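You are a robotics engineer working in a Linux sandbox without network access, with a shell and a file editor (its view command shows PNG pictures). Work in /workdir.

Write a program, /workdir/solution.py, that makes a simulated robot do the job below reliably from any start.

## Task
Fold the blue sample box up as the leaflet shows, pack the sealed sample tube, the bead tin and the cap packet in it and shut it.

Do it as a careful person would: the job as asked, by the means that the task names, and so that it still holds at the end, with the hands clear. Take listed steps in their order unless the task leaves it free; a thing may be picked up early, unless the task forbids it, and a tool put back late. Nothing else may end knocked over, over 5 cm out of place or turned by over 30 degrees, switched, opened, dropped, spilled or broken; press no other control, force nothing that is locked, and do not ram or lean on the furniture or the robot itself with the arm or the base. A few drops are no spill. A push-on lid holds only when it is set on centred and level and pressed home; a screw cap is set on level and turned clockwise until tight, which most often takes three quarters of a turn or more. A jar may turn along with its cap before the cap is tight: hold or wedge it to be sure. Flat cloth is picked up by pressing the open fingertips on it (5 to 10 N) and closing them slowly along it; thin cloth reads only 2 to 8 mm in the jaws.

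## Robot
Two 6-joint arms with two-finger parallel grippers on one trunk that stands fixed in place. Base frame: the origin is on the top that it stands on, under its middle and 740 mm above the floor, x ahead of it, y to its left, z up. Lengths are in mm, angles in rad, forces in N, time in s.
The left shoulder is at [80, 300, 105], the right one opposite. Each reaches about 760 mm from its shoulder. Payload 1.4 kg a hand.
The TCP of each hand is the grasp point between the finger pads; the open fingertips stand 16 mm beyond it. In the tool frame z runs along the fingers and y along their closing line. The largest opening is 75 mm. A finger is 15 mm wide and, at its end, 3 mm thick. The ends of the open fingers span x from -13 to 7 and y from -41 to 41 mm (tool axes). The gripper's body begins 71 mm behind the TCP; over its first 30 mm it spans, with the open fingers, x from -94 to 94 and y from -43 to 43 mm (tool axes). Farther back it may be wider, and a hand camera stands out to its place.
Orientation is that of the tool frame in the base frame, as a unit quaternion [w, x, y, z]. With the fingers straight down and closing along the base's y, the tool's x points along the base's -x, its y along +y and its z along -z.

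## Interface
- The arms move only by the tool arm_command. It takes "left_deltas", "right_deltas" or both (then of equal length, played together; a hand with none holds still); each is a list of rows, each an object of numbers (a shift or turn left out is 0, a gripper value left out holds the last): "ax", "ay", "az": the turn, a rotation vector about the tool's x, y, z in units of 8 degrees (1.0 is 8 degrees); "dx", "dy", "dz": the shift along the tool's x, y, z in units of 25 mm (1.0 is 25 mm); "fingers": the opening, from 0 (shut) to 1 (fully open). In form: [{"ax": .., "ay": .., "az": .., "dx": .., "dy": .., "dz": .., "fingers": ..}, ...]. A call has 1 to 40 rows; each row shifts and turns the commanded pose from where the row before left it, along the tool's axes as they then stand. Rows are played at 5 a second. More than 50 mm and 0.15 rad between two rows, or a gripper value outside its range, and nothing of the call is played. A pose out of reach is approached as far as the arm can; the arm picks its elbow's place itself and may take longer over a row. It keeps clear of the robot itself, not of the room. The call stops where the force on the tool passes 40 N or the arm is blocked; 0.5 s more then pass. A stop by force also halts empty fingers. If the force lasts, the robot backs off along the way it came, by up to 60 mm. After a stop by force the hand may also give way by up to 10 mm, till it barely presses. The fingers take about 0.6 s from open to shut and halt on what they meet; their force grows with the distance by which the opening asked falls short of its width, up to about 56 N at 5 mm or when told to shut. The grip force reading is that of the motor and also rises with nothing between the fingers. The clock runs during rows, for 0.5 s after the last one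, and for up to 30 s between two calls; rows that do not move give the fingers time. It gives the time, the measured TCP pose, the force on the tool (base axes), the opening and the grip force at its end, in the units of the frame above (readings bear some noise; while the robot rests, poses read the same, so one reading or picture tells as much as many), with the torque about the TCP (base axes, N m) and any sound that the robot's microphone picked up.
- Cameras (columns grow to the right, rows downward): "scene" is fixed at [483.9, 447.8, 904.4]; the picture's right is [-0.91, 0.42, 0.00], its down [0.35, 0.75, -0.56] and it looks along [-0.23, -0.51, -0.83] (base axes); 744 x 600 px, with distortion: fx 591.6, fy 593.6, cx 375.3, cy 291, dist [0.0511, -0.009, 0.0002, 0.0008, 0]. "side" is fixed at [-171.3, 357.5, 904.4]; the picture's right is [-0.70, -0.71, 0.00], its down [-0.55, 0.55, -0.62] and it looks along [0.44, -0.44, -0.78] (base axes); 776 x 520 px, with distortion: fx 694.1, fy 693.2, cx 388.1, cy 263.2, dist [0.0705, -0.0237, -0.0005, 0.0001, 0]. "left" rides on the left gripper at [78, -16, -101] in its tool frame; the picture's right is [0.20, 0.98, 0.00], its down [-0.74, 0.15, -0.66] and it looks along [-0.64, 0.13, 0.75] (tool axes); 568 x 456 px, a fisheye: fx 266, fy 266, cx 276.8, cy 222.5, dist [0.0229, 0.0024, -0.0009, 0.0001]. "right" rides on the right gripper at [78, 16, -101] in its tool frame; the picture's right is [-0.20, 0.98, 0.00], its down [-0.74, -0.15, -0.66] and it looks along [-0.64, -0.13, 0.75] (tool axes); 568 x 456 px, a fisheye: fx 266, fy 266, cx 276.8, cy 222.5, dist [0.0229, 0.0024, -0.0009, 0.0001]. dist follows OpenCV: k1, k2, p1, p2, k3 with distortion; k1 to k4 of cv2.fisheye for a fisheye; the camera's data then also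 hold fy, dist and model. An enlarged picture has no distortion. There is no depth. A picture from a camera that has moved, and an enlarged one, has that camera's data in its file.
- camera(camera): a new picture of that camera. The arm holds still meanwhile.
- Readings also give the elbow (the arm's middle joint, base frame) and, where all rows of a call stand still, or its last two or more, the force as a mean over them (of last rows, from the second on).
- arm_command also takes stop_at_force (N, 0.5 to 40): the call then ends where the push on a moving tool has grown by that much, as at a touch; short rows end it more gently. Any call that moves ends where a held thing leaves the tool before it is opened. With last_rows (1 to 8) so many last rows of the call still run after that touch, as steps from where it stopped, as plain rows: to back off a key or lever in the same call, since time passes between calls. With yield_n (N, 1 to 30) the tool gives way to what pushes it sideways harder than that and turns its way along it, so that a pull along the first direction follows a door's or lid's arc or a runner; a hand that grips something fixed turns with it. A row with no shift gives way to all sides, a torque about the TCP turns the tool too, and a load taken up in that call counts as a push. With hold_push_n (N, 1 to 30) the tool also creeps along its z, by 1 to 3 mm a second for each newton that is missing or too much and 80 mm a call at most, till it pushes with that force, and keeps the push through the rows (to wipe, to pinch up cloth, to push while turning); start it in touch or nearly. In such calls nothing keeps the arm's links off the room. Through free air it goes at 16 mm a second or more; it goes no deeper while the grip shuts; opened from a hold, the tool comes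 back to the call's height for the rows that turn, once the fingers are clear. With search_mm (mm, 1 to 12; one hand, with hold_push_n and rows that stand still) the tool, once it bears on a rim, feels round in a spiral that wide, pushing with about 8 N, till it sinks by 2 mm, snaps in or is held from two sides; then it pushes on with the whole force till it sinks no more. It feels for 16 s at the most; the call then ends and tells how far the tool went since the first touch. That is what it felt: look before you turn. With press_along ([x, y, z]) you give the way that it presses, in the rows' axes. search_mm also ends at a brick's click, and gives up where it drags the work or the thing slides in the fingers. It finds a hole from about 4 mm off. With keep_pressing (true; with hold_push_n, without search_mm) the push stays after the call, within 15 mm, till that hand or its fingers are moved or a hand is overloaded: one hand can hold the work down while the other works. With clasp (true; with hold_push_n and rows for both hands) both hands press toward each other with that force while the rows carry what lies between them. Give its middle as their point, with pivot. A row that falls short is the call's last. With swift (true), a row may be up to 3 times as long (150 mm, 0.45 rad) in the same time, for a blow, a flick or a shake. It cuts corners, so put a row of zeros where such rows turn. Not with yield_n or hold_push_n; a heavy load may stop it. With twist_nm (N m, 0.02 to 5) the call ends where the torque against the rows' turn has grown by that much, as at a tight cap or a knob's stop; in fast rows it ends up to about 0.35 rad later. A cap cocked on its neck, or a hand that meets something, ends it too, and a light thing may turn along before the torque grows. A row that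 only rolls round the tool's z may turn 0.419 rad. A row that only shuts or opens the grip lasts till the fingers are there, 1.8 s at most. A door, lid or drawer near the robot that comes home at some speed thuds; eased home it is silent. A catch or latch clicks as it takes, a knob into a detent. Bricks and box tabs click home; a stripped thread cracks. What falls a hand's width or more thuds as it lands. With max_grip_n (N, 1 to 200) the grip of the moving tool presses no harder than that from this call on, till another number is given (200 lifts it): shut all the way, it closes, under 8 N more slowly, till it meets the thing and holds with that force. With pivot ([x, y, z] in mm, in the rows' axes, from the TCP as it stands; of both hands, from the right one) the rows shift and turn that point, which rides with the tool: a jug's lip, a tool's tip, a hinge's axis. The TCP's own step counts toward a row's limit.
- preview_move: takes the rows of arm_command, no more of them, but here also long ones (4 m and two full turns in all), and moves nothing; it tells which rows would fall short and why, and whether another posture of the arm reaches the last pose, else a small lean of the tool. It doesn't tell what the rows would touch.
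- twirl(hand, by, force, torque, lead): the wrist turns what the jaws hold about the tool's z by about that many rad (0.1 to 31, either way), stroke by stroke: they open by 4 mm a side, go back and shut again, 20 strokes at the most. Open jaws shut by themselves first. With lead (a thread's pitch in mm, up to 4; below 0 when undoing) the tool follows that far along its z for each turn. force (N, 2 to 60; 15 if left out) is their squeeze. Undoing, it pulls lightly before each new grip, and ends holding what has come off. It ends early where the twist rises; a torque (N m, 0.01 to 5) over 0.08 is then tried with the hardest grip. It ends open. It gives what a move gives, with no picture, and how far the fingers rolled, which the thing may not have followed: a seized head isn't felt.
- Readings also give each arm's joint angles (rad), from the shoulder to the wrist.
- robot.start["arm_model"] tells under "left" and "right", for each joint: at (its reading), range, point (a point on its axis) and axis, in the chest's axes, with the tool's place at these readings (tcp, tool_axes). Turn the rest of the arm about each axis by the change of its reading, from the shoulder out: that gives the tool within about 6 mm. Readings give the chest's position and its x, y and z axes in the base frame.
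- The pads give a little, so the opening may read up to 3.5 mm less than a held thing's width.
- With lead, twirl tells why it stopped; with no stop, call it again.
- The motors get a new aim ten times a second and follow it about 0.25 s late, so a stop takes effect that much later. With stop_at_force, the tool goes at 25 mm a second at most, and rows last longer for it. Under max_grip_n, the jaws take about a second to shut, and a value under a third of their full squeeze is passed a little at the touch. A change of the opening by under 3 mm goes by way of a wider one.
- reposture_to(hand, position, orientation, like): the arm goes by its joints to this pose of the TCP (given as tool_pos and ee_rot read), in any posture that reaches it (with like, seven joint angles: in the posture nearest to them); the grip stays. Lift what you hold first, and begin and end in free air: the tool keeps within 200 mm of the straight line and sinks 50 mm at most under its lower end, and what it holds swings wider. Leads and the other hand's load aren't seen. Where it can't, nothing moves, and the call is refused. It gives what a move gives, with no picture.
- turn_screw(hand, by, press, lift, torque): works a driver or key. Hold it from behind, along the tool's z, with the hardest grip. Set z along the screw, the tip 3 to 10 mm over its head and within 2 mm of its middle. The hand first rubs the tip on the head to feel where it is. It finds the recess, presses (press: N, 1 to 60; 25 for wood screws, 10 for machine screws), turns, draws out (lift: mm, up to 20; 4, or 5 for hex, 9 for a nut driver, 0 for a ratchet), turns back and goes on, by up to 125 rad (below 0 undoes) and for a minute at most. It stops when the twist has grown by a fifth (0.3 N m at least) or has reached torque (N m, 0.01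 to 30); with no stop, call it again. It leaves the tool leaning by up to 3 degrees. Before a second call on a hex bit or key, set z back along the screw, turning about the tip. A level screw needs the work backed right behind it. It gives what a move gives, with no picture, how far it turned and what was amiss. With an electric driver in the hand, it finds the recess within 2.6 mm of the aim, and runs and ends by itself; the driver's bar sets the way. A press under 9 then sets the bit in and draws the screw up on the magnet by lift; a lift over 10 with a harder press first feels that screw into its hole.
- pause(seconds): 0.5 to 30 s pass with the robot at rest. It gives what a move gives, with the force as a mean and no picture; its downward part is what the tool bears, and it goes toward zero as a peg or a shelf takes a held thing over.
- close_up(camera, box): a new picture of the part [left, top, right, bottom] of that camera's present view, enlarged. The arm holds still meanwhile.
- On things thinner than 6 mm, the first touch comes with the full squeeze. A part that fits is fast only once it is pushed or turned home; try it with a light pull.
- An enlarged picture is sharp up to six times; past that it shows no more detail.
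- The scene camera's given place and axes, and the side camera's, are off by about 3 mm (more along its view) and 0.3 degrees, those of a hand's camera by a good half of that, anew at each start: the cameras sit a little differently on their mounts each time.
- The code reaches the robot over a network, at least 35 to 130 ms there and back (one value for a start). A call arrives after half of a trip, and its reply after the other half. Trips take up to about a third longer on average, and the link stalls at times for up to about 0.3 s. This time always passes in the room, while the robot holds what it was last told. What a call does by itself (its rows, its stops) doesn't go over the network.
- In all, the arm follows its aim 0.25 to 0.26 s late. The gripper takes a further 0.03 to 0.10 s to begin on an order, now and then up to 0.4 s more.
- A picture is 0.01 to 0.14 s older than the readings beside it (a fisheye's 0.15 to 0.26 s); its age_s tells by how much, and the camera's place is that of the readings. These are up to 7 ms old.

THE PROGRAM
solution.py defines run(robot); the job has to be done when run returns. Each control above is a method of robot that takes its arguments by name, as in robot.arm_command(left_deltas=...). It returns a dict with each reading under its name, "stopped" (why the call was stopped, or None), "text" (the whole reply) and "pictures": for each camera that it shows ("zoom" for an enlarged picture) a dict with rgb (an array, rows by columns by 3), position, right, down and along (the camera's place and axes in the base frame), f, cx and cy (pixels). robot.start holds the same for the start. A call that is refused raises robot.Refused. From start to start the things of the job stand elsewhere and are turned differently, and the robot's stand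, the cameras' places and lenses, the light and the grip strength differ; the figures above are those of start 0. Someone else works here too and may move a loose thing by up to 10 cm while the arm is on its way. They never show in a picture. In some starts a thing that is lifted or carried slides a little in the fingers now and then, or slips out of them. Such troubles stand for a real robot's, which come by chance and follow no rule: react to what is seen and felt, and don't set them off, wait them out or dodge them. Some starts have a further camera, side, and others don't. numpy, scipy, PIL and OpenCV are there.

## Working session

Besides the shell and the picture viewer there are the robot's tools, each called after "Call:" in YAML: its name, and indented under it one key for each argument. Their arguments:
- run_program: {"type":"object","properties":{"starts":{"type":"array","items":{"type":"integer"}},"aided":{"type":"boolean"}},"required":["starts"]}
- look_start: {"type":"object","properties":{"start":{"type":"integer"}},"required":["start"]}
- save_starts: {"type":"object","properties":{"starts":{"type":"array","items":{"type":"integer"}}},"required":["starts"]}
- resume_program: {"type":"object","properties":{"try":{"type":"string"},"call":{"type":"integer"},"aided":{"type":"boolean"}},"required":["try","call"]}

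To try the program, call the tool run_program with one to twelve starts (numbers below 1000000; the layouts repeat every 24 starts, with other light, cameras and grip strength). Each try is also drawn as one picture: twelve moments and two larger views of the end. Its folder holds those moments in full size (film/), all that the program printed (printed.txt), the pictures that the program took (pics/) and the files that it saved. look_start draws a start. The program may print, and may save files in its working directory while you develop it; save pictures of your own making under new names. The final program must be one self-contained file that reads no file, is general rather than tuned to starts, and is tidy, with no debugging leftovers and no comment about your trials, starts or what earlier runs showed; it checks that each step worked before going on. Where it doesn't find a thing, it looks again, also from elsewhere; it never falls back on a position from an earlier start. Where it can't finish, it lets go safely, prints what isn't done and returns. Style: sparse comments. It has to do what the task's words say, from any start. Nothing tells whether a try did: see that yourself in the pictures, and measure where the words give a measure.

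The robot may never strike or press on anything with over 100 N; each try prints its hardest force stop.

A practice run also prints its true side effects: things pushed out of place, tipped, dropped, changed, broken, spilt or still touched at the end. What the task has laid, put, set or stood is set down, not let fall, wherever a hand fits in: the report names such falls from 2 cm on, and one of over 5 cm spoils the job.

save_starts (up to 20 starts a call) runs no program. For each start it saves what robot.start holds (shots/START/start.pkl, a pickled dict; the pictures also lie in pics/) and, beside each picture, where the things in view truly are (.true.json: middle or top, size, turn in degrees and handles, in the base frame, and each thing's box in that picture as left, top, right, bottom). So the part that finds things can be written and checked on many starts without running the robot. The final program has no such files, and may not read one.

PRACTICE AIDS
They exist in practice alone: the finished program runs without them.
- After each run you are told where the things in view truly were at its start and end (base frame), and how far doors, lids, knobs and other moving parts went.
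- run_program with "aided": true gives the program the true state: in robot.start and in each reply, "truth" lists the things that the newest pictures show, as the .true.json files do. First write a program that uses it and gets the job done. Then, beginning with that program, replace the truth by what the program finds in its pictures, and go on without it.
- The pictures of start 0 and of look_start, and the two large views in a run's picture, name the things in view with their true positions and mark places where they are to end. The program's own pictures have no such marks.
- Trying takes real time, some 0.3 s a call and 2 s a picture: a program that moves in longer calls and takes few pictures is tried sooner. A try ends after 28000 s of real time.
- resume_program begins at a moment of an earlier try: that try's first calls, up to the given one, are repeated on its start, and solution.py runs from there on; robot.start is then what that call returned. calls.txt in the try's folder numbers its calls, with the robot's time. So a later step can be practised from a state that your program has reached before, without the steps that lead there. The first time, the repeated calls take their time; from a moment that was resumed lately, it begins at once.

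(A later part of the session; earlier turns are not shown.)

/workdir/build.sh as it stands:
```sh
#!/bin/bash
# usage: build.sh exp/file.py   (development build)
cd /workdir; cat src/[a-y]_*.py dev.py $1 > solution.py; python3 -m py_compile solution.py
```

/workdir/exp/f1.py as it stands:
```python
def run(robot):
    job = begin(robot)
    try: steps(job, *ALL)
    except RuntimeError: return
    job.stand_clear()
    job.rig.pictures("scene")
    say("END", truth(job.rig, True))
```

```bash
cd /workdir && cat src/h_pack.py src/e_site.py
```

```text
# ---------------------------------------------------------------- packing and shutting

BOARD = 8.0


def over_walls(pose):
    """How far a hand that reaches into the box stays above its walls."""
    x, y, z = gripper_points(pose).T
    return z[(np.abs(x) > 77) | (y < -60)].min(initial=99) - 42


class Job(Folder):
    """Packs the folded box and shuts it."""

    def __init__(self, robot):
        super().__init__(robot)
        self.last_seen = {}

    def support(self, view, at):
        """The height of what a thing at this place lies on."""
        R, t = self.belief.frames()["floor"]
        if (np.abs((at - t) @ R)[:2] < (81, 69)).all():
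            return CARD
        around = greenness(seen_from_above(*view, table_grid(*[(c - 42, c + 42) for c in at[:2]], BOARD, 3)))
        return BOARD * (around.mean() > 0.25)

    def sight(self, name, pic, around, span):
        """Notes where the thing lies if the picture shows it."""
        view = self.belief.view(pic)
        _, at, _ = find_thing(name, view, around, span)
        score, at, yaw = find_thing(name, view, vec(*at[:2], self.support(view, at)), 12)
        if found := score > THINGS[name].sure * (1 if span > 50 else 0.8):
            self.lying[name], self.last_seen[name] = (turn(Z, yaw), at), at
        return found

    def locate(self, name):
        """Looks where the thing was last seen, then over whatever is green, then all over the table."""
        places = [self.last_seen[name]] if name in self.last_seen else []
        places += [vec(*p, BOARD) for p in self.site.green[:2]] + [vec(*self.belief["place"][:2], CARD)]
        for at in places + [vec(x, y, 0) for y in (0, 180, -180, 360, -360) for x in (330, 170)]:
            try:
                pic = self.rig.picture(self.overlook(at))
            except Trouble:
                continue
            for other in THINGS.keys() - self.lying.keys() - {name}:
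                self.sight(other, pic, at, 120)
            if self.sight(name, pic, at, 130):
                return
        raise Trouble(f"the {name} is not to be seen")

    def inside(self, name):
        R, t = self.lying[name]
        floor, middle = self.belief.frames()["floor"]
        corners = (THINGS[name].body.corners @ R.T + t - middle) @ floor
        return (np.abs(corners[:, :2] - (0, 5)) < (73, 59)).all()

    def berth(self, name):
        """The place in the box that is nearest to the thing's own and free of what is packed."""
        thing, (floor, middle) = THINGS[name], self.belief.frames()["floor"]
        half = vec(58, 13) if name == "sample tube" else vec(24, 24)
        places = table_grid((half[0] - 66, 67 - half[0]), (half[1] - 52, 57 - half[1]), CARD - 1.5, 2).reshape(-1, 3)
        outline = table_grid((-1, 1.1), (-1, 1.1), 8, 0.2).reshape(-1, 3) * (*half, 1)
        points = (places[:, None] + outline).reshape(-1, 3) @ floor.T + middle
        gaps = [THINGS[n].body.distance((points - t) @ R).reshape(len(places), -1).min(1) for n, (R, t) in self.lying.items() if n != name]
        merits = 4 * np.min([*gaps, np.full(len(places), 6)], axis=0) - np.linalg.norm(places[:, :2] - thing.berth, axis=1) / 3
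        return places[merits.argmax()]

    def lay_by(self, name):
        """A bare place on the table that both hands reach, in the box's frame."""
        floor, middle = self.belief.frames()["floor"]
        places = table_grid((240, 361), (-240, 241), -1.5, 10).reshape(-1, 3)
        others = np.vstack([card_points(self.belief.frames())[::4], *(at for _, at in self.lying.values())])
        apart = np.linalg.norm(places[:, None, :2] - others[:, :2], axis=2).min(1)
        clear = self.site.laid_out(places, np.zeros((1, 3)))[2][:, 0]
        merits = np.minimum(clear, 70) + np.minimum(apart, 100) - np.linalg.norm(places - (300, 0, 0), axis=1) / 20
        return (places[merits.argmax()] - middle) @ floor

    def ways(self, name):
        """Ways to take the thing up and set it into the box, or else where it is easier to take from.

        Each has its merit, the hand, the grip in the thing's frame, and the thing's berth in the box's frame.
        """
        berths = [(facing, self.berth(name), 0) for facing in ((0, 180) if name == "sample tube" else (90, 270))]
        berths += product((0, 90, 180, 270), [self.lay_by(name)], [0.25])
        for (angle, width), lean in product(THINGS[name].widths.items(), (0, 18, -18, 32)):
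            grip = Pose(vec(0, 0, 2.5 + 6 * abs(sind(lean))), turn(Z, angle) @ DOWN @ turn(Y, lean), width)
            take = grip.placed(*self.lying[name])
            free = min(self.room(take.opened(min(FULL, width + 28)), name), 5)
            for facing, place, detour in berths:
                berth = turn(Z, facing - angle), place
                low = grip.placed(*berth).opened(width + 10)
                put = self.rig.on_box(low)[0]
                room = free if detour else min(free, self.room(put, name), over_walls(low))
                for hand in SIGN:
                    margin = min(self.rig.ease(hand, pose.p + lift * Z, pose.R) for pose in (take, put) for lift in (0, 65))
                    merit = min(margin, 0.25 - detour / 2) + 4 * min(margin - 0.05, 0) + room / 25 - abs(lean) / 300 - width / 500
                    yield merit - detour, hand, grip, berth

    def transfer(self, name):
        rig, ways = self.rig, sorted(self.ways(name), key=lambda way: -way[0])[:40]
        _, hand, grip, berth = next((way for way in ways if rig.reaches(way[1], way[2].placed(*self.lying[name]))), ways[0])
        self.park(self.other(hand))
        R, at = self.lying.pop(name)
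        rig.travel(hand, grip.placed(R, at + 50 * Z).opened(FULL), 60)
        if not self.sight(name, rig.picture(hand), at, 25) or np.linalg.norm(self.lying[name][1] - at) > 18:
            return
        seen, at = self.lying.pop(name)
        # a thing that looks the same both ways round keeps the turn that the grip was chosen for
        take = grip.placed(seen if np.trace(R.T @ seen) > 1 else turn(Z, 180) @ seen, at)
        wide, shut = take.opened(min(FULL, grip.opening + 28)), take.opened(0)
        rig.go(hand, wide.shifted(32 * Z), wide, wide, speed=80)
        rig.go(hand, *[shut] * 6, max_grip_n=14)
        body = (THINGS[name].body.corners - grip.p) @ grip.R
        try:
            self.check_hold(hand, grip)
            rig.go(hand, shut.shifted(20 * Z), speed=60, carrying=True)
            self.set_down(hand, name, grip, berth, body)
        except Slip:
            pass
        except Trouble:
            rig.travel(hand, shut.shifted(50 * Z), 64, body)
            rig.go(hand, shut, speed=60)
            self.last_seen[name] = at
        loose = rig.aim(hand).opened(grip.opening + 10)
        rig.go(hand, loose, loose, loose, loose.shifted(max(0, 72 - loose.p[2]) * Z), speed=100, max_grip_n=200)
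        rig.go(hand, rig.aim(hand).opened(FULL))
        pic = rig.picture(hand)
        for other in [*filter(self.inside, self.lying), name]:
            self.sight(other, pic, self.last_seen[other], 25)

    def check_hold(self, hand, grip):
        if not -6 < self.rig.read(hand).opening - grip.opening < 5:
            raise Slip("nothing is in the fingers")

    def set_down(self, hand, name, grip, berth, body):
        rig, put = self.rig, grip.placed(*berth).opened(0)
        try:
            rig.travel(hand, rig.on_box(put.shifted(60 * Z))[0], 64, body)
        finally:
            self.last_seen[name] = vec(*rig.actual(hand).p[:2], CARD)
        self.look((hand, "scene"))
        self.check_hold(hand, grip)
        self.move(hand, [put.shifted(50 * Z), put.shifted(8 * Z)], speed=100, carrying=True)
        self.move(hand, [put, put], speed=40, carrying=True)

    def pack_one(self, name):
        for _ in range(8):
            if name not in self.lying:
                self.locate(name)
            if self.inside(name):
                return
            self.transfer(name)
        raise Trouble(f"the {name} does not stay in the box")

    def shutting_station(self):
        angles, plans = (min(self.belief["back"], 48), min(self.belief["lid"], 28)), {}
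        for creases in product(*[[Crease(name, 0, flip, lean) for lean in (0, 20, -20) for flip in (1, -1)] for name in ("back", "front")]):
            pairs = [pair for _, stroke in lid_strokes(*creases, *angles)[:4] for pair in (stroke[0], stroke[-1])]
            plans[creases] = dict(zip((self.near, self.far), zip(*pairs)))
        return lid_strokes(*self.station(plans, squared=True), *angles)

    def pack(self):
        if not self.lying:
            self.shutting_station()
        for name in THINGS:
            self.pack_one(name)

    def shut(self):
        hands = self.near, self.far
        for _ in range(4):
            if self.belief["back"] + self.belief["lid"] > 173:
                return
            strokes = self.shutting_station()
            for hand, pose in zip(hands, strokes[0][1][0]):
                self.travel(hand, pose, 90)
            self.look(hands)
            self.doubt = {"back": (36, 88, 90), "lid": (20, 92, 92)}
            self.belief.assume("flap", 65, 8)
            for stage, (speed, pairs) in enumerate(strokes):
                self.rig.together({hand: self.rig.on_box(*poses) for hand, poses in zip(hands, zip(*pairs))}, speed)
                if stage == 1 and self.rig.force(self.near)[2] > 14:
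                    self.doubt = {"back": (36, 50, 70), "lid": (20, 28, 50)}
                    raise Trouble("a wing catches on a side")
            self.rig.wait(2)
            self.look((*hands, "scene", "side"))
        raise Trouble("the lid does not stay shut")


# ---------------------------------------------------------------- where to put the box

class Site:
    """The room on the table: the green board and cloth are in the way, and so is what lies far ahead."""
    CORNER, STEP = vec(-300, -700), 4.0

    def __init__(self, views, farthest):
        grid = table_grid((self.CORNER[0], 700), (self.CORNER[1], 700), 10, self.STEP)
        green = np.zeros(grid.shape[:2], np.uint8)
        for pic, eye, axes in views:
            steep = np.linalg.norm(grid[..., :2] - eye[:2], axis=-1) < 1.8 * eye[2]
            green |= cv2.morphologyEx((greenness(seen_from_above(pic, eye, axes, grid)) & steep).astype(np.uint8),
                                      cv2.MORPH_OPEN, np.ones((3, 3), np.uint8))
        green = cv2.morphologyEx(green, cv2.MORPH_CLOSE, np.ones((11, 11), np.uint8))
        self.clearance = self.STEP * (cv2.distanceTransform(1 - green, cv2.DIST_L2, 5) - cv2.distanceTransform(green, cv2.DIST_L2, 5))
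        self.farthest = max(400.0, farthest)
        _, _, stats, middles = cv2.connectedComponentsWithStats(green)
        patches = self.CORNER + self.STEP * middles[1:][stats[1:, cv2.CC_STAT_AREA] > 300]
        self.green = sorted(patches, key=lambda p: np.linalg.norm(p - (240, 0)))

    def laid_out(self, places, points):
        """Where points of the box's frame come to lie for each of its places, and how far from anything green."""
        c, s = cosd(places[:, 2:]), sind(places[:, 2:])
        x = places[:, :1] + c * points[:, 0] - s * points[:, 1]
        y = places[:, 1:2] + s * points[:, 0] + c * points[:, 1]
        cell = [(y - self.CORNER[1]) / self.STEP, (x - self.CORNER[0]) / self.STEP]
        return x, y, map_coordinates(self.clearance, cell, order=1, mode="nearest")

    def trespass(self, places, poses):
        """For each place, by how many millimetres the low parts of the hands come too near to anything green."""
        points = np.vstack([gripper_points(pose)[::7] for pose in poses])
        return np.maximum(16 - self.laid_out(places, points[points[:, 2] < 38])[2], 0).max(1, initial=0)

    def crowding(self, places, folds):
        """For each place, by how many millimetres the box comes too near to something."""
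        outline = card_points(panel_frames((0, 0, 0), folds))[::5]
        x, y, room = self.laid_out(places, outline)
        posts = np.min([np.hypot(x - post[0], y - post[1]) for post in (*FOOT.values(), (0, 0))], axis=0)
        return (np.maximum(20 - room, 0).max(1) + np.where(outline[:, 2] > 6, np.maximum(70 - posts, 0), 0).max(1)
                + 0.15 * np.maximum(x - self.farthest, 0).max(1) + 0.15 * np.maximum(np.abs(y) - 440, 0).max(1))

    def routes(self, start, goal, folds):
        """Ways from one place to another, each with how crowded it is."""
        swing = wrap(goal[2] - start[2])
        share = np.linspace(0, 1, 13)[:, None]
        for turned in [swing] + [swing - 360 * np.sign(swing)] * int(abs(swing) > 140):
            line = start + share * vec(*(goal - start)[:2], turned)
            for bulge in [vec(x, y, 0) for x in (0, -35, 35) for y in (0, -35, 35)]:
                route = line + np.sin(np.pi * share) * bulge
                yield route, self.crowding(route, folds).mean() + np.abs(bulge).sum() / 100
```

```bash
cd /workdir && ./build.sh exp/f1.py && rm -rf src_081 && cp -r src src_081 && cat s.sh k.sh
```

```text
#!/bin/bash
# summary of a batch: s.sh RUN [width]
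cd /workdir
for d in runs/$1_*; do echo "## $d"; grep -E "TROUBLE|SAVED|END|stopped in|out of reach," $d/out.txt | grep -vE "TROUBLE.*(stopped in|out of reach)" | sed -E 's/^[0-9.]+ //; s/ [dr]\[[^]]*\]//g; s/\.[0-9]?([] ])/\1/g; s/\[ +/[/g; s/ z[012] t0//; s/ g0//g; s/^SAVED ([a-z_]+) call ([0-9]+).*/\1:\2/; s/\[.stopped in (row [0-9]+).*limit at ([0-9]+) N.*/STOP \1 \2N/; s/..[a-z]+ hand out of reach, approached as far as the arm can: row [0-9]+ \(/ REACH /; s/ F\[[^]]*\]//; s/ box -?[0-9]+ -?[0-9]+ -?[0-9]+//' | cut -c1-${2:-130} | awk '/^[a-z_]+:[0-9]+$/{printf "%s ",$0; n=1; next}{if(n)print ""; n=0; print}END{if(n)print ""}'; grep -A40 Traceback $d/printed.txt | tail -3 | cut -c1-200; done; date +%T
#!/bin/bash
# k.sh RUN_DIR FROM TO PATTERN [width] [lines]
cd /workdir; sed -n "/$2/,/$3/p" runs/$1/out.txt | sed -E 's/^[0-9.]+ //; s/\[ +/[/g; s/ r\[[^]]*\]//g; s/\(the readings.*//; s/ z[012] t0//; s/\.[0-9]?([] ])/\1/g; s/ +\]/]/g; s/ g0//' | grep -E "$4" | cut -c1-${5:-150} | head -${6:-40}
```

Call:
run_program:
  starts: [72,73,74,75,76,77,78,80,81,87,89,92]
  aided: true

```text
start 72: the program ran to its end; ended at 1039 s after 556 calls; force stops 6, the hardest at 40 N; side effects: none; picture: runs/081_start72/film.png
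truly, at the start (base frame, mm): blue sample box middle [228.0, -192.0, 2.0], turned 176.0 degrees; sealed sample tube middle [299.0, 214.0, 21.0], turned -21.0 degrees; blue sample box inside top [228.0, -194.0, 3.0], turned 176.0 degrees; bead tin middle [225.0, 140.0, 18.0], turned -21.0 degrees; cap packet middle [304.0, 109.0, 18.0], turned -17.0 degrees; blue sample box left back ear middle [324.0, -289.0, 2.0], turned to 0.0 degrees (shut 90.0, open 0.0); blue sample box left lid wing middle [308.0, -377.0, 2.0], turned to 0.0 degrees (shut 90.0, open 0.0); blue sample box left side middle [331.0, -199.0, 2.0], turned to 0.0 degrees (shut 90.0, open 0.0); sample board middle [281.0, 167.0, 7.0], turned -21.0 degrees; blue sample box back wall middle [222.0, -283.0, 2.0], turned to -0.0 degrees (shut 90.0, open 0.0); blue sample box lid middle [216.0, -368.0, 2.0], turned to 0.0 degrees (shut 90.0, open 0.0); blue sample box left front ear middle [337.0, -107.0, 2.0], turned to -0.0 degrees (shut 90.0, open 0.0); blue sample box lid flap middle [210.0, -449.0, 2.0], turned to 0.0 degrees (shut 90.0, open 0.0); blue sample box front wall middle [235.0, -101.0, 2.0], turned to -0.0 degrees (shut 90.0, open 0.0); blue sample box wall top middle [236.0, -77.0, 2.0], turned to -0.0 degrees (shut 90.0, open 0.0); blue sample box right back ear middle [119.0, -275.0, 2.0], turned to 0.0 degrees (shut 90.0, open 0.0)
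truly, at the end (base frame, mm): blue sample box middle [304.0, -142.0, 2.0], turned -180.0 degrees; sealed sample tube middle [301.0, -178.0, 16.0], turned -180.0 degrees; blue sample box inside top [304.0, -143.0, 3.0], turned -180.0 degrees; bead tin middle [337.0, -119.0, 13.0], turned -111.0 degrees; cap packet middle [275.0, -119.0, 13.0], turned -90.0 degrees; blue sample box wall top middle [304.0, -76.0, 45.0], turned to 80.8 degrees (shut 90.0, open 0.0); blue sample box front wall middle [304.0, -72.0, 23.0], turned to 89.4 degrees (shut 90.0, open 0.0); blue sample box inner wall middle [304.0, -80.0, 24.0], turned to 98.1 degrees (shut 90.0, open 0.0); blue sample box lid middle [304.0, -287.0, 77.0], turned to 4.0 degrees (shut 90.0, open 0.0); blue sample box lid flap middle [304.0, -328.0, 139.0], turned to 56.7 degrees (shut 90.0, open 0.0); blue sample box right side middle [222.0, -142.0, 23.0], turned to 88.6 degrees (shut 90.0, open 0.0); blue sample box right lid wing middle [226.0, -278.0, 90.0], turned to 84.8 degrees (shut 90.0, open 0.0); blue sample box left side middle [386.0, -142.0, 23.0], turned to 88.6 degrees (shut 90.0, open 0.0); blue sample box left lid wing middle [380.0, -278.0, 90.0], turned to 93.7 degrees (shut 90.0, open 0.0); blue sample box back wall middle [304.0, -227.0, 16.0], turned to 42.1 degrees (shut 90.0, open 0.0); blue sample box right back ear middle [247.0, -207.0, 24.0], turned to 90.9 degrees (shut 90.0, open 0.0)
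truly, parts that move: blue sample box left back ear turns from 90 (shut) to 0 (open) degrees: 0 at the start, -18.8 to 162 on the way, 91.8 at the end; blue sample box left lid wing turns from 90 (shut) to 0 (open) degrees: 0 at the start, 0 to 162 on the way, 93.7 at the end; blue sample box left side turns from 90 (shut) to 0 (open) degrees: 0 at the start, 0 to 142.9 on the way, 88.6 at the end; blue sample box back wall turns from 90 (shut) to 0 (open) degrees: -0 at the start, -0.7 to 90.6 on the way, 42.1 at the end; blue sample box lid turns from 90 (shut) to 0 (open) degrees: 0 at the start, -0.2 to 4.5 on the way, 4 at the end; blue sample box left front ear turns from 90 (shut) to 0 (open) degrees: -0 at the start, -18.8 to 131.6 on the way, 89.5 at the end; blue sample box lid flap turns from 90 (shut) to 0 (open) degrees: 0 at the start, 0 to 99.7 on the way, 56.7 at the end; blue sample box front wall turns from 90 (shut) to 0 (open) degrees: -0 at the start, -0.2 to 96.3 on the way, 89.4 at the end

start 73: the program ran to its end; ended at 1250 s after 631 calls; force stops 6, the hardest at 40 N; side effects: none; picture: runs/081_start73/film.png
truly, at the start (base frame, mm): blue sample box middle [244.0, 209.0, 2.0], turned 14.0 degrees; sealed sample tube middle [257.0, -151.0, 21.0], turned -170.0 degrees; blue sample box inside top [244.0, 210.0, 3.0], turned 14.0 degrees; bead tin middle [281.0, -49.0, 18.0], turned -170.0 degrees; cap packet middle [199.0, -65.0, 18.0], turned -166.0 degrees; blue sample box right back ear middle [322.0, 322.0, 2.0], turned to 0.0 degrees (shut 90.0, open 0.0); blue sample box right side middle [344.0, 234.0, 2.0], turned to 0.0 degrees (shut 90.0, open 0.0); blue sample box right lid wing middle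 [290.0, 405.0, 2.0], turned to 0.0 degrees (shut 90.0, open 0.0); blue sample box right front ear middle [367.0, 144.0, 2.0], turned to -0.0 degrees (shut 90.0, open 0.0); blue sample box back wall middle [222.0, 297.0, 2.0], turned to -0.0 degrees (shut 90.0, open 0.0); blue sample box lid middle [201.0, 380.0, 2.0], turned to 0.0 degrees (shut 90.0, open 0.0); blue sample box front wall middle [267.0, 121.0, 2.0], turned to -0.0 degrees (shut 90.0, open 0.0); blue sample box wall top middle [273.0, 97.0, 2.0], turned to -0.0 degrees (shut 90.0, open 0.0); box leaflet middle [577.0, 93.0, 133.0], turned -88.0 degrees; sample board middle [248.0, -101.0, 7.0], turned -170.0 degrees; blue sample box inner wall middle [279.0, 73.0, 2.0], turned to 0.0 degrees (shut 90.0, open 0.0)
truly, at the end (base frame, mm): blue sample box middle [317.0, 140.0, 2.0], turned 0.0 degrees; sealed sample tube middle [365.0, -21.0, 17.0], turned -180.0 degrees; blue sample box inside top [317.0, 142.0, 3.0], turned 0.0 degrees; bead tin middle [281.0, -49.0, 18.0], turned -170.0 degrees; cap packet middle [199.0, -65.0, 18.0], turned -166.0 degrees; blue sample box lid flap middle [317.0, 331.0, 135.0], turned to 58.1 degrees (shut 90.0, open 0.0); blue sample box lid middle [317.0, 288.0, 74.0], turned to 1.3 degrees (shut 90.0, open 0.0); blue sample box left lid wing middle [242.0, 279.0, 88.0], turned to 97.0 degrees (shut 90.0, open 0.0); blue sample box right lid wing middle [392.0, 279.0, 88.0], turned to 96.9 degrees (shut 90.0, open 0.0); yellow wiping cloth middle [341.0, 565.0, 16.0], its own corners [[251.0, 546.0, 12.0], [277.0, 479.0, 1.0], [385.0, 482.0, 2.0], [369.0, 664.0, 1.0]], 35% lying open; blue sample box back wall middle [317.0, 226.0, 16.0], turned to 42.0 degrees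 (shut 90.0, open 0.0); blue sample box left back ear middle [259.0, 206.0, 23.0], turned to 90.1 degrees (shut 90.0, open 0.0); blue sample box right back ear middle [374.0, 206.0, 23.0], turned to 89.1 degrees (shut 90.0, open 0.0); short black tube middle [239.0, -630.0, 63.0], turned -90.0 degrees; sample board middle [248.0, -101.0, 7.0], turned -170.0 degrees; green wiping cloth middle [108.0, 568.0, 19.0], its own corners [[83.0, 637.0, 1.0], [20.0, 557.0, 19.0], [58.0, 530.0, 19.0], [171.0, 650.0, 1.0]], 28% lying open
truly, parts that move: blue sample box right back ear turns from 90 (shut) to 0 (open) degrees: 0 at the start, -26.8 to 155.8 on the way, 89.1 at the end; blue sample box right side turns from 90 (shut) to 0 (open) degrees: 0 at the start, 0 to 145.8 on the way, 88.7 at the end; blue sample box right lid wing turns from 90 (shut) to 0 (open) degrees: 0 at the start, 0 to 167.3 on the way, 96.9 at the end; blue sample box right front ear turns from 90 (shut) to 0 (open) degrees: -0 at the start, -26.8 to 147.8 on the way, 89.5 at the end; blue sample box back wall turns from 90 (shut) to 0 (open) degrees: -0 at the start, -0.3 to 89.9 on the way, 42 at the end; blue sample box lid turns from 90 (shut) to 0 (open) degrees: 0 at the start, -0.2 to 1.6 on the way, 1.3 at the end; blue sample box front wall turns from 90 (shut) to 0 (open) degrees: -0 at the start, -0.2 to 92.3 on the way, 89.3 at the end; blue sample box wall top turns from 90 (shut) to 0 (open) degrees: -0 at the start, -0.1 to 126.8 on the way, 83.2 at the end

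start 74: the program ran to its end; ended at 1007 s after 515 calls; force stops 6, the hardest at 43 N; side effects: none; picture: runs/081_start74/film.png
truly, at the start (base frame, mm): blue sample box middle [295.0, -228.0, 2.0], turned 81.0 degrees; sealed sample tube middle [338.0, 226.0, 21.0], turned -49.0 degrees; blue sample box inside top [294.0, -227.0, 3.0], turned 81.0 degrees; bead tin middle [239.0, 196.0, 18.0], turned -49.0 degrees; cap packet middle [295.0, 132.0, 18.0], turned -45.0 degrees; blue sample box left front ear middle [371.0, -344.0, 2.0], turned to -0.0 degrees (shut 90.0, open 0.0); blue sample box wall top middle [410.0, -245.0, 2.0], turned to -0.0 degrees (shut 90.0, open 0.0); blue sample box front wall middle [385.0, -242.0, 2.0], turned to -0.0 degrees (shut 90.0, open 0.0); blue sample box inner wall middle [434.0, -249.0, 2.0], turned to 0.0 degrees (shut 90.0, open 0.0); blue sample box left side middle [280.0, -330.0, 2.0], turned to 0.0 degrees (shut 90.0, open 0.0); sample board middle [301.0, 194.0, 7.0], turned -49.0 degrees; blue sample box right front ear middle [403.0, -140.0, 2.0], turned to -0.0 degrees (shut 90.0, open 0.0); blue sample box right side middle [311.0, -126.0, 2.0], turned to 0.0 degrees (shut 90.0, open 0.0); blue sample box left back ear middle [191.0, -316.0, 2.0], turned to 0.0 degrees (shut 90.0, open 0.0); blue sample box back wall middle [206.0, -214.0, 2.0], turned to -0.0 degrees (shut 90.0, open 0.0); blue sample box right back ear middle [222.0, -112.0, 2.0], turned to 0.0 degrees (shut 90.0, open 0.0)
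truly, at the end (base frame, mm): blue sample box middle [311.0, -140.0, 2.0], turned 179.0 degrees; sealed sample tube middle [308.0, -174.0, 16.0], turned 179.0 degrees; blue sample box inside top [311.0, -142.0, 3.0], turned 179.0 degrees; bead tin middle [343.0, -120.0, 13.0], turned -170.0 degrees; cap packet middle [281.0, -119.0, 13.0], turned -90.0 degrees; blue sample box wall top middle [312.0, -74.0, 45.0], turned to 90.3 degrees (shut 90.0, open 0.0); blue sample box front wall middle [312.0, -71.0, 23.0], turned to 89.3 degrees (shut 90.0, open 0.0); blue sample box inner wall middle [312.0, -78.0, 23.0], turned to 88.7 degrees (shut 90.0, open 0.0); blue sample box lid flap middle [309.0, -336.0, 131.0], turned to 54.7 degrees (shut 90.0, open 0.0); blue sample box lid middle [310.0, -290.0, 72.0], turned to 1.6 degrees (shut 90.0, open 0.0); blue sample box right side middle [229.0, -140.0, 23.0], turned to 89.1 degrees (shut 90.0, open 0.0); blue sample box right lid wing middle [235.0, -281.0, 86.0], turned to 97.3 degrees (shut 90.0, open 0.0); blue sample box left side middle [393.0, -141.0, 23.0], turned to 89.1 degrees (shut 90.0, open 0.0); blue sample box left lid wing middle [386.0, -282.0, 86.0], turned to 91.7 degrees (shut 90.0, open 0.0); blue sample box back wall middle [310.0, -226.0, 15.0], turned to 40.1 degrees (shut 90.0, open 0.0); blue sample box right back ear middle [253.0, -205.0, 23.0], turned to 91.1 degrees (shut 90.0, open 0.0)
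truly, parts that move: blue sample box left front ear turns from 90 (shut) to 0 (open) degrees: -0 at the start, -23.7 to 145.6 on the way, 89.5 at the end; blue sample box wall top turns from 90 (shut) to 0 (open) degrees: -0 at the start, -0 to 102.6 on the way, 90.3 at the end; blue sample box front wall turns from 90 (shut) to 0 (open) degrees: -0 at the start, -0.2 to 93.5 on the way, 89.3 at the end; blue sample box inner wall turns from 90 (shut) to 0 (open) degrees: 0 at the start, 0 to 104.1 on the way, 88.7 at the end; blue sample box left side turns from 90 (shut) to 0 (open) degrees: 0 at the start, 0 to 144.6 on the way, 89.1 at the end; blue sample box right front ear turns from 90 (shut) to 0 (open) degrees: -0 at the start, -26.2 to 146.6 on the way, 89.5 at the end; blue sample box right side turns from 90 (shut) to 0 (open) degrees: 0 at the start, 0 to 147.9 on the way, 89.1 at the end; blue sample box left back ear turns from 90 (shut) to 0 (open) degrees: 0 at the start, -23.7 to 163.4 on the way, 92.8 at the end

start 75: the program ran to its end; ended at 1578 s after 820 calls; force stops 6, the hardest at 40 N; side effects: none; picture: runs/081_start75/film.png
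truly, at the start (base frame, mm): blue sample box middle [65.0, 150.0, 2.0], turned -93.0 degrees; sealed sample tube middle [206.0, -123.0, 21.0], turned -94.0 degrees; blue sample box inside top [66.0, 150.0, 3.0], turned -93.0 degrees; bead tin middle [115.0, -75.0, 18.0], turned -94.0 degrees; cap packet middle [109.0, -158.0, 18.0], turned -90.0 degrees; box leaflet middle [510.0, 190.0, 133.0], turned -103.0 degrees; blue sample box left lid wing middle [249.0, 232.0, 2.0], turned to 0.0 degrees (shut 90.0, open 0.0); blue sample box lid flap middle [321.0, 135.0, 2.0], turned to 0.0 degrees (shut 90.0, open 0.0); blue sample box lid middle [241.0, 140.0, 2.0], turned to 0.0 degrees (shut 90.0, open 0.0); blue sample box left back ear middle [161.0, 248.0, 2.0], turned to 0.0 degrees (shut 90.0, open 0.0); short black tube middle [421.0, -580.0, 63.0], turned -90.0 degrees; short black tube middle [363.0, -580.0, 63.0], turned -90.0 degrees; short black tube middle [305.0, -580.0, 63.0], turned -90.0 degrees; blue sample box back wall middle [155.0, 145.0, 2.0], turned to -0.0 degrees (shut 90.0, open 0.0); blue sample box right lid wing middle [238.0, 47.0, 2.0], turned to 0.0 degrees (shut 90.0, open 0.0); sample board middle [157.0, -119.0, 7.0], turned -94.0 degrees
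truly, at the end (base frame, mm): blue sample box middle [312.0, 103.0, 2.0], turned 0.0 degrees; sealed sample tube middle [307.0, 136.0, 16.0], turned 0.0 degrees; blue sample box inside top [312.0, 105.0, 3.0], turned 0.0 degrees; bead tin middle [281.0, 84.0, 13.0], turned -34.0 degrees; cap packet middle [341.0, 93.0, 13.0], turned -89.0 degrees; blue sample box wall top middle [312.0, 37.0, 45.0], turned to 87.9 degrees (shut 90.0, open 0.0); blue sample box front wall middle [312.0, 34.0, 23.0], turned to 89.3 degrees (shut 90.0, open 0.0); blue sample box inner wall middle [312.0, 41.0, 24.0], turned to 91.1 degrees (shut 90.0, open 0.0); blue sample box left front ear middle [257.0, 37.0, 24.0], turned to 89.5 degrees (shut 90.0, open 0.0); blue sample box lid middle [313.0, 251.0, 74.0], turned to 4.8 degrees (shut 90.0, open 0.0); blue sample box lid flap middle [313.0, 294.0, 136.0], turned to 52.4 degrees (shut 90.0, open 0.0); blue sample box left side middle [231.0, 103.0, 23.0], turned to 89.0 degrees (shut 90.0, open 0.0); blue sample box right side middle [394.0, 103.0, 23.0], turned to 89.0 degrees (shut 90.0, open 0.0); blue sample box left lid wing middle [237.0, 242.0, 87.0], turned to 94.1 degrees (shut 90.0, open 0.0); blue sample box right lid wing middle [390.0, 241.0, 87.0], turned to 88.0 degrees (shut 90.0, open 0.0); blue sample box back wall middle [313.0, 189.0, 15.0], turned to 39.6 degrees (shut 90.0, open 0.0)
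truly, parts that move: blue sample box left lid wing turns from 90 (shut) to 0 (open) degrees: 0 at the start, 0 to 161.9 on the way, 94.1 at the end; blue sample box lid flap turns from 90 (shut) to 0 (open) degrees: 0 at the start, 0 to 92.5 on the way, 52.4 at the end; blue sample box lid turns from 90 (shut) to 0 (open) degrees: 0 at the start, -0.3 to 5.4 on the way, 4.8 at the end; blue sample box left back ear turns from 90 (shut) to 0 (open) degrees: 0 at the start, -11.9 to 157.6 on the way, 89.2 at the end; blue sample box back wall turns from 90 (shut) to 0 (open) degrees: -0 at the start, -0.5 to 85.6 on the way, 39.6 at the end; blue sample box right lid wing turns from 90 (shut) to 0 (open) degrees: 0 at the start, 0 to 153.6 on the way, 88 at the end; blue sample box right back ear turns from 90 (shut) to 0 (open) degrees: 0 at the start, -22.6 to 158.2 on the way, 89.2 at the end; blue sample box right side turns from 90 (shut) to 0 (open) degrees: 0 at the start, 0 to 146.5 on the way, 89 at the end

start 76: the program ran to its end; ended at 1127 s after 615 calls; force stops 8, the hardest at 40 N; side effects: none; picture: runs/081_start76/film.png
truly, at the start (base frame, mm): blue sample box middle [73.0, 145.0, 2.0], turned -89.0 degrees; sealed sample tube middle [211.0, -125.0, 21.0], turned -1.0 degrees; blue sample box inside top [74.0, 145.0, 3.0], turned -89.0 degrees; bead tin middle [168.0, -219.0, 18.0], turned -1.0 degrees; cap packet middle [252.0, -220.0, 18.0], turned 3.0 degrees; blue sample box left lid wing middle [250.0, 241.0, 2.0], turned to 0.0 degrees (shut 90.0, open 0.0); blue sample box lid flap middle [330.0, 150.0, 2.0], turned to 0.0 degrees (shut 90.0, open 0.0); blue sample box lid middle [249.0, 148.0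, 2.0], turned to -0.0 degrees (shut 90.0, open 0.0); sample board middle [211.0, -175.0, 7.0], turned -1.0 degrees; box leaflet middle [535.0, 71.0, 133.0], turned -98.0 degrees; blue sample box left back ear middle [161.0, 249.0, 2.0], turned to 0.0 degrees (shut 90.0, open 0.0); yellow wiping cloth middle [342.0, 564.0, 16.0], its own corners [[252.0, 546.0, 12.0], [287.0, 472.0, 1.0], [385.0, 482.0, 2.0], [369.0, 664.0, 1.0]], 36% lying open; blue sample box back wall middle [164.0, 147.0, 2.0], turned to -0.0 degrees (shut 90.0, open 0.0); blue sample box right lid wing middle [254.0, 55.0, 2.0], turned to 0.0 degrees (shut 90.0, open 0.0); short black tube middle [413.0, -630.0, 63.0], turned -90.0 degrees; short black tube middle [355.0, -630.0, 63.0], turned -90.0 degrees
truly, at the end (base frame, mm): blue sample box middle [295.0, 102.0, 2.0], turned -1.0 degrees; sealed sample tube middle [286.0, 135.0, 16.0], turned 0.0 degrees; blue sample box inside top [295.0, 104.0, 3.0], turned -1.0 degrees; bead tin middle [263.0, 84.0, 13.0], turned 89.0 degrees; cap packet middle [326.0, 80.0, 13.0], turned 2.0 degrees; blue sample box wall top middle [294.0, 36.0, 45.0], turned to 88.7 degrees (shut 90.0, open 0.0); blue sample box front wall middle [294.0, 33.0, 23.0], turned to 89.3 degrees (shut 90.0, open 0.0); blue sample box inner wall middle [294.0, 40.0, 24.0], turned to 90.4 degrees (shut 90.0, open 0.0); blue sample box left front ear middle [240.0, 37.0, 23.0], turned to 89.5 degrees (shut 90.0, open 0.0); blue sample box lid middle [296.0, 249.0, 76.0], turned to 0.8 degrees (shut 90.0, open 0.0); blue sample box lid flap middle [297.0, 292.0, 137.0], turned to 55.2 degrees (shut 90.0, open 0.0); blue sample box left side middle [213.0, 103.0, 23.0],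 turned to 89.0 degrees (shut 90.0, open 0.0); blue sample box left lid wing middle [221.0, 240.0, 89.0], turned to 97.6 degrees (shut 90.0, open 0.0); blue sample box right side middle [377.0, 101.0, 23.0], turned to 89.0 degrees (shut 90.0, open 0.0); blue sample box right lid wing middle [372.0, 239.0, 89.0], turned to 95.1 degrees (shut 90.0, open 0.0); blue sample box back wall middle [296.0, 187.0, 16.0], turned to 43.2 degrees (shut 90.0, open 0.0)
truly, parts that move: blue sample box left lid wing turns from 90 (shut) to 0 (open) degrees: 0 at the start, 0 to 167.3 on the way, 97.6 at the end; blue sample box lid flap turns from 90 (shut) to 0 (open) degrees: 0 at the start, 0 to 98.8 on the way, 55.2 at the end; blue sample box lid turns from 90 (shut) to 0 (open) degrees: -0 at the start, -0.3 to 0.9 on the way, 0.8 at the end; blue sample box left back ear turns from 90 (shut) to 0 (open) degrees: 0 at the start, -10.6 to 161 on the way, 90.9 at the end; blue sample box back wall turns from 90 (shut) to 0 (open) degrees: -0 at the start, -0.5 to 90.6 on the way, 43.2 at the end; blue sample box right lid wing turns from 90 (shut) to 0 (open) degrees: 0 at the start, 0 to 164.8 on the way, 95.1 at the end; blue sample box right back ear turns from 90 (shut) to 0 (open) degrees: 0 at the start, -14.6 to 158.9 on the way, 90 at the end; blue sample box right side turns from 90 (shut) to 0 (open) degrees: 0 at the start, 0 to 141.4 on the way, 89 at the end

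start 77: the program ran to its end; ended at 1187 s after 631 calls; force stops 10, the hardest at 40 N; side effects: none; picture: runs/081_start77/film.png
truly, at the start (base frame, mm): blue sample box middle [236.0, -178.0, 2.0], turned 96.0 degrees; sealed sample tube middle [308.0, 148.0, 21.0], turned -75.0 degrees; blue sample box inside top [234.0, -178.0, 3.0], turned 96.0 degrees; bead tin middle [206.0, 165.0, 18.0], turned -75.0 degrees; cap packet middle [228.0, 84.0, 18.0], turned -71.0 degrees; blue sample box left front ear middle [339.0, -270.0, 2.0], turned to -0.0 degrees (shut 90.0, open 0.0); blue sample box inner wall middle [375.0, -162.0, 2.0], turned to 0.0 degrees (shut 90.0, open 0.0); blue sample box wall top middle [351.0, -165.0, 2.0], turned to -0.0 degrees (shut 90.0, open 0.0); blue sample box front wall middle [326.0, -168.0, 2.0], turned to -0.0 degrees (shut 90.0, open 0.0); blue sample box left side middle [247.0, -280.0, 2.0], turned to 0.0 degrees (shut 90.0, open 0.0); sample board middle [261.0, 136.0, 7.0], turned -75.0 degrees; blue sample box left back ear middle [158.0, -290.0, 2.0], turned to 0.0 degrees (shut 90.0, open 0.0); blue sample box right front ear middle [317.0, -65.0, 2.0], turned to -0.0 degrees (shut 90.0, open 0.0); blue sample box back wall middle [146.0, -188.0, 2.0], turned to -0.0 degrees (shut 90.0, open 0.0); blue sample box right side middle [224.0, -75.0, 2.0], turned to 0.0 degrees (shut 90.0, open 0.0); blue sample box left lid wing middle [68.0, -290.0, 2.0], turned to 0.0 degrees (shut 90.0, open 0.0)
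truly, at the end (base frame, mm): blue sample box middle [333.0, -162.0, 2.0], turned 166.0 degrees; sealed sample tube middle [321.0, -194.0, 16.0], turned 166.0 degrees; blue sample box inside top [333.0, -164.0, 3.0], turned 166.0 degrees; bead tin middle [367.0, -151.0, 13.0], turned -119.0 degrees; cap packet middle [305.0, -135.0, 13.0], turned -104.0 degrees; blue sample box wall top middle [349.0, -98.0, 45.0], turned to 87.0 degrees (shut 90.0, open 0.0); blue sample box front wall middle [350.0, -95.0, 23.0], turned to 89.3 degrees (shut 90.0, open 0.0); blue sample box inner wall middle [348.0, -102.0, 24.0], turned to 92.1 degrees (shut 90.0, open 0.0); blue sample box right front ear middle [296.0, -85.0, 24.0], turned to 89.5 degrees (shut 90.0, open 0.0); blue sample box left front ear middle [403.0, -112.0, 24.0], turned to 89.5 degrees (shut 90.0, open 0.0); blue sample box lid middle [298.0, -304.0, 76.0], turned to 1.8 degrees (shut 90.0, open 0.0); blue sample box lid flap middle [288.0, -345.0, 138.0], turned to 57.2 degrees (shut 90.0, open 0.0); blue sample box right side middle [254.0, -142.0, 23.0], turned to 88.9 degrees (shut 90.0, open 0.0); blue sample box left side middle [413.0, -182.0, 23.0], turned to 88.9 degrees (shut 90.0, open 0.0); blue sample box right lid wing middle [225.0, -276.0, 89.0], turned to 88.5 degrees (shut 90.0, open 0.0); blue sample box left lid wing middle [373.0, -313.0, 89.0], turned to 97.7 degrees (shut 90.0, open 0.0)
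truly, parts that move: blue sample box left front ear turns from 90 (shut) to 0 (open) degrees: -0 at the start, -23.2 to 149.5 on the way, 89.5 at the end; blue sample box inner wall turns from 90 (shut) to 0 (open) degrees: 0 at the start, 0 to 107.8 on the way, 92.1 at the end; blue sample box wall top turns from 90 (shut) to 0 (open) degrees: -0 at the start, -0 to 110.2 on the way, 87 at the end; blue sample box front wall turns from 90 (shut) to 0 (open) degrees: -0 at the start, -0.2 to 93 on the way, 89.3 at the end; blue sample box left side turns from 90 (shut) to 0 (open) degrees: 0 at the start, 0 to 146.8 on the way, 88.9 at the end; blue sample box left back ear turns from 90 (shut) to 0 (open) degrees: 0 at the start, -23.5 to 155.2 on the way, 88.9 at the end; blue sample box right front ear turns from 90 (shut) to 0 (open) degrees: -0 at the start, -15.6 to 146.3 on the way, 89.5 at the end; blue sample box back wall turns from 90 (shut) to 0 (open) degrees: -0 at the start, -0.4 to 89.5 on the way, 42.9 at the end

start 78: the program ran to its end; ended at 1131 s after 691 calls; force stops 3, the hardest at 40 N; side effects: none; picture: runs/081_start78/film.png
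truly, at the start (base frame, mm): blue sample box middle [203.0, -123.0, 2.0], turned 168.0 degrees; sealed sample tube middle [274.0, 372.0, 21.0], turned 9.0 degrees; blue sample box inside top [203.0, -125.0, 3.0], turned 168.0 degrees; bead tin middle [247.0, 271.0, 18.0], turned 9.0 degrees; cap packet middle [330.0, 284.0, 18.0], turned 13.0 degrees; sample board middle [282.0, 322.0, 7.0], turned 9.0 degrees; blue sample box left back ear middle [284.0, -233.0, 2.0], turned to 0.0 degrees (shut 90.0, open 0.0); blue sample box left lid wing middle [256.0, -318.0, 2.0], turned to 0.0 degrees (shut 90.0, open 0.0); blue sample box left side middle [304.0, -145.0, 2.0], turned to 0.0 degrees (shut 90.0, open 0.0); blue sample box back wall middle [184.0, -212.0, 2.0], turned to -0.0 degrees (shut 90.0, open 0.0); blue sample box lid middle [166.0, -295.0, 2.0], turned to 0.0 degrees (shut 90.0, open 0.0); blue sample box left front ear middle [323.0, -54.0, 2.0], turned to -0.0 degrees (shut 90.0, open 0.0); green wiping cloth middle [242.0, -518.0, 19.0], its own corners [[267.0, -587.0, 1.0], [330.0, -507.0, 19.0], [292.0, -480.0, 19.0], [179.0, -600.0, 1.0]], 28% lying open; blue sample box lid flap middle [148.0, -374.0, 2.0], turned to 0.0 degrees (shut 90.0, open 0.0); blue sample box front wall middle [222.0, -34.0, 2.0], turned to -0.0 degrees (shut 90.0, open 0.0); blue sample box right lid wing middle [74.0, -278.0, 2.0], turned to 0.0 degrees (shut 90.0, open 0.0)
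truly, at the end (base frame, mm): blue sample box middle [315.0, -105.0, 2.0], turned -180.0 degrees; sealed sample tube middle [314.0, -138.0, 16.0], turned -180.0 degrees; blue sample box inside top [315.0, -107.0, 3.0], turned -180.0 degrees; bead tin middle [247.0, 271.0, 18.0], turned 9.0 degrees; cap packet middle [330.0, 284.0, 18.0], turned 13.0 degrees; sample board middle [282.0, 322.0, 7.0], turned 9.0 degrees; blue sample box lid flap middle [315.0, -294.0, 138.0], turned to 55.2 degrees (shut 90.0, open 0.0); green wiping cloth middle [242.0, -518.0, 19.0], its own corners [[267.0, -587.0, 1.0], [330.0, -507.0, 19.0], [292.0, -480.0, 19.0], [179.0, -600.0, 1.0]], 28% lying open; blue sample box lid middle [315.0, -252.0, 76.0], turned to 2.9 degrees (shut 90.0, open 0.0); blue sample box right lid wing middle [237.0, -242.0, 89.0], turned to 85.4 degrees (shut 90.0, open 0.0); blue sample box left lid wing middle [390.0, -242.0, 89.0], turned to 98.9 degrees (shut 90.0, open 0.0); blue sample box back wall middle [315.0, -191.0, 16.0], turned to 42.2 degrees (shut 90.0, open 0.0); blue sample box right back ear middle [258.0, -171.0, 23.0], turned to 89.4 degrees (shut 90.0, open 0.0); blue sample box left back ear middle [373.0, -170.0, 23.0], turned to 92.3 degrees (shut 90.0, open 0.0); blue sample box front wall middle [315.0, -36.0, 23.0], turned to 89.3 degrees (shut 90.0, open 0.0); blue sample box wall top middle [315.0, -39.0, 45.0], turned to 84.7 degrees (shut 90.0, open 0.0)
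truly, parts that move: blue sample box left back ear turns from 90 (shut) to 0 (open) degrees: 0 at the start, -19.7 to 163.4 on the way, 92.3 at the end; blue sample box left lid wing turns from 90 (shut) to 0 (open) degrees: 0 at the start, 0 to 171 on the way, 98.9 at the end; blue sample box left side turns from 90 (shut) to 0 (open) degrees: 0 at the start, 0 to 143.2 on the way, 88.8 at the end; blue sample box back wall turns from 90 (shut) to 0 (open) degrees: -0 at the start, -0.6 to 88.8 on the way, 42.2 at the end; blue sample box lid turns from 90 (shut) to 0 (open) degrees: 0 at the start, -0.1 to 3 on the way, 2.9 at the end; blue sample box left front ear turns from 90 (shut) to 0 (open) degrees: -0 at the start, -19.7 to 146.1 on the way, 89.5 at the end; blue sample box lid flap turns from 90 (shut) to 0 (open) degrees: 0 at the start, 0 to 97.8 on the way, 55.2 at the end; blue sample box front wall turns from 90 (shut) to 0 (open) degrees: -0 at the start, -0.2 to 94.9 on the way, 89.3 at the end

start 80: the program ran to its end; ended at 1077 s after 570 calls; force stops 7, the hardest at 40 N; side effects: none; picture: runs/081_start80/film.png
truly, at the start (base frame, mm): blue sample box middle [228.0, -235.0, 2.0], turned 122.0 degrees; sealed sample tube middle [235.0, 33.0, 21.0], turned -150.0 degrees; blue sample box inside top [226.0, -236.0, 3.0], turned 122.0 degrees; bead tin middle [225.0, 135.0, 18.0], turned -150.0 degrees; cap packet middle [152.0, 94.0, 18.0], turned -146.0 degrees; blue sample box left front ear middle [361.0, -273.0, 2.0], turned to -0.0 degrees (shut 90.0, open 0.0); blue sample box left side middle [283.0, -322.0, 2.0], turned to 0.0 degrees (shut 90.0, open 0.0); blue sample box wall top middle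 [326.0, -173.0, 2.0], turned to -0.0 degrees (shut 90.0, open 0.0); blue sample box front wall middle [304.0, -187.0, 2.0], turned to -0.0 degrees (shut 90.0, open 0.0); blue sample box inner wall middle [346.0, -160.0, 2.0], turned to -0.0 degrees (shut 90.0, open 0.0); blue sample box left back ear middle [206.0, -370.0, 2.0], turned to 0.0 degrees (shut 90.0, open 0.0); blue sample box back wall middle [151.0, -283.0, 2.0], turned to -0.0 degrees (shut 90.0, open 0.0); blue sample box right front ear middle [251.0, -98.0, 2.0], turned to -0.0 degrees (shut 90.0, open 0.0); blue sample box right side middle [173.0, -148.0, 2.0], turned to 0.0 degrees (shut 90.0, open 0.0); sample board middle [211.0, 76.0, 7.0], turned -150.0 degrees; blue sample box left lid wing middle [126.0, -409.0, 2.0], turned to 0.0 degrees (shut 90.0, open 0.0)
truly, at the end (base frame, mm): blue sample box middle [333.0, -169.0, 2.0], turned 165.0 degrees; sealed sample tube middle [321.0, -198.0, 16.0], turned 165.0 degrees; blue sample box inside top [333.0, -171.0, 3.0], turned 165.0 degrees; bead tin middle [371.0, -156.0, 13.0], turned 164.0 degrees; cap packet middle [306.0, -136.0, 13.0], turned -105.0 degrees; blue sample box wall top middle [350.0, -105.0, 45.0], turned to 83.7 degrees (shut 90.0, open 0.0); blue sample box front wall middle [351.0, -102.0, 23.0], turned to 89.3 degrees (shut 90.0, open 0.0); blue sample box inner wall middle [349.0, -109.0, 24.0], turned to 95.3 degrees (shut 90.0, open 0.0); blue sample box right front ear middle [297.0, -91.0, 24.0], turned to 89.5 degrees (shut 90.0, open 0.0); blue sample box left front ear middle [403.0, -119.0, 24.0], turned to 89.5 degrees (shut 90.0, open 0.0); blue sample box lid middle [296.0, -309.0, 77.0], turned to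 3.3 degrees (shut 90.0, open 0.0); blue sample box lid flap middle [285.0, -350.0, 140.0], turned to 49.0 degrees (shut 90.0, open 0.0); blue sample box right side middle [254.0, -148.0, 23.0], turned to 88.7 degrees (shut 90.0, open 0.0); blue sample box left side middle [412.0, -190.0, 23.0], turned to 88.7 degrees (shut 90.0, open 0.0); blue sample box right lid wing middle [225.0, -280.0, 90.0], turned to 95.3 degrees (shut 90.0, open 0.0); blue sample box left lid wing middle [370.0, -319.0, 90.0], turned to 98.2 degrees (shut 90.0, open 0.0)
truly, parts that move: blue sample box left front ear turns from 90 (shut) to 0 (open) degrees: -0 at the start, -17.3 to 145.8 on the way, 89.5 at the end; blue sample box left side turns from 90 (shut) to 0 (open) degrees: 0 at the start, 0 to 142.2 on the way, 88.7 at the end; blue sample box wall top turns from 90 (shut) to 0 (open) degrees: -0 at the start, -0 to 105.4 on the way, 83.7 at the end; blue sample box front wall turns from 90 (shut) to 0 (open) degrees: -0 at the start, -0.3 to 91.7 on the way, 89.3 at the end; blue sample box inner wall turns from 90 (shut) to 0 (open) degrees: -0 at the start, -1.1 to 98.8 on the way, 95.3 at the end; blue sample box left back ear turns from 90 (shut) to 0 (open) degrees: 0 at the start, -17.3 to 155.4 on the way, 89.1 at the end; blue sample box back wall turns from 90 (shut) to 0 (open) degrees: -0 at the start, -0.3 to 90.5 on the way, 43 at the end; blue sample box right front ear turns from 90 (shut) to 0 (open) degrees: -0 at the start, -35.5 to 148 on the way, 89.5 at the end

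start 81: the program ran to its end; ended at 1082 s after 588 calls; force stops 12, the hardest at 41 N; side effects: none; picture: runs/081_start81/film.png
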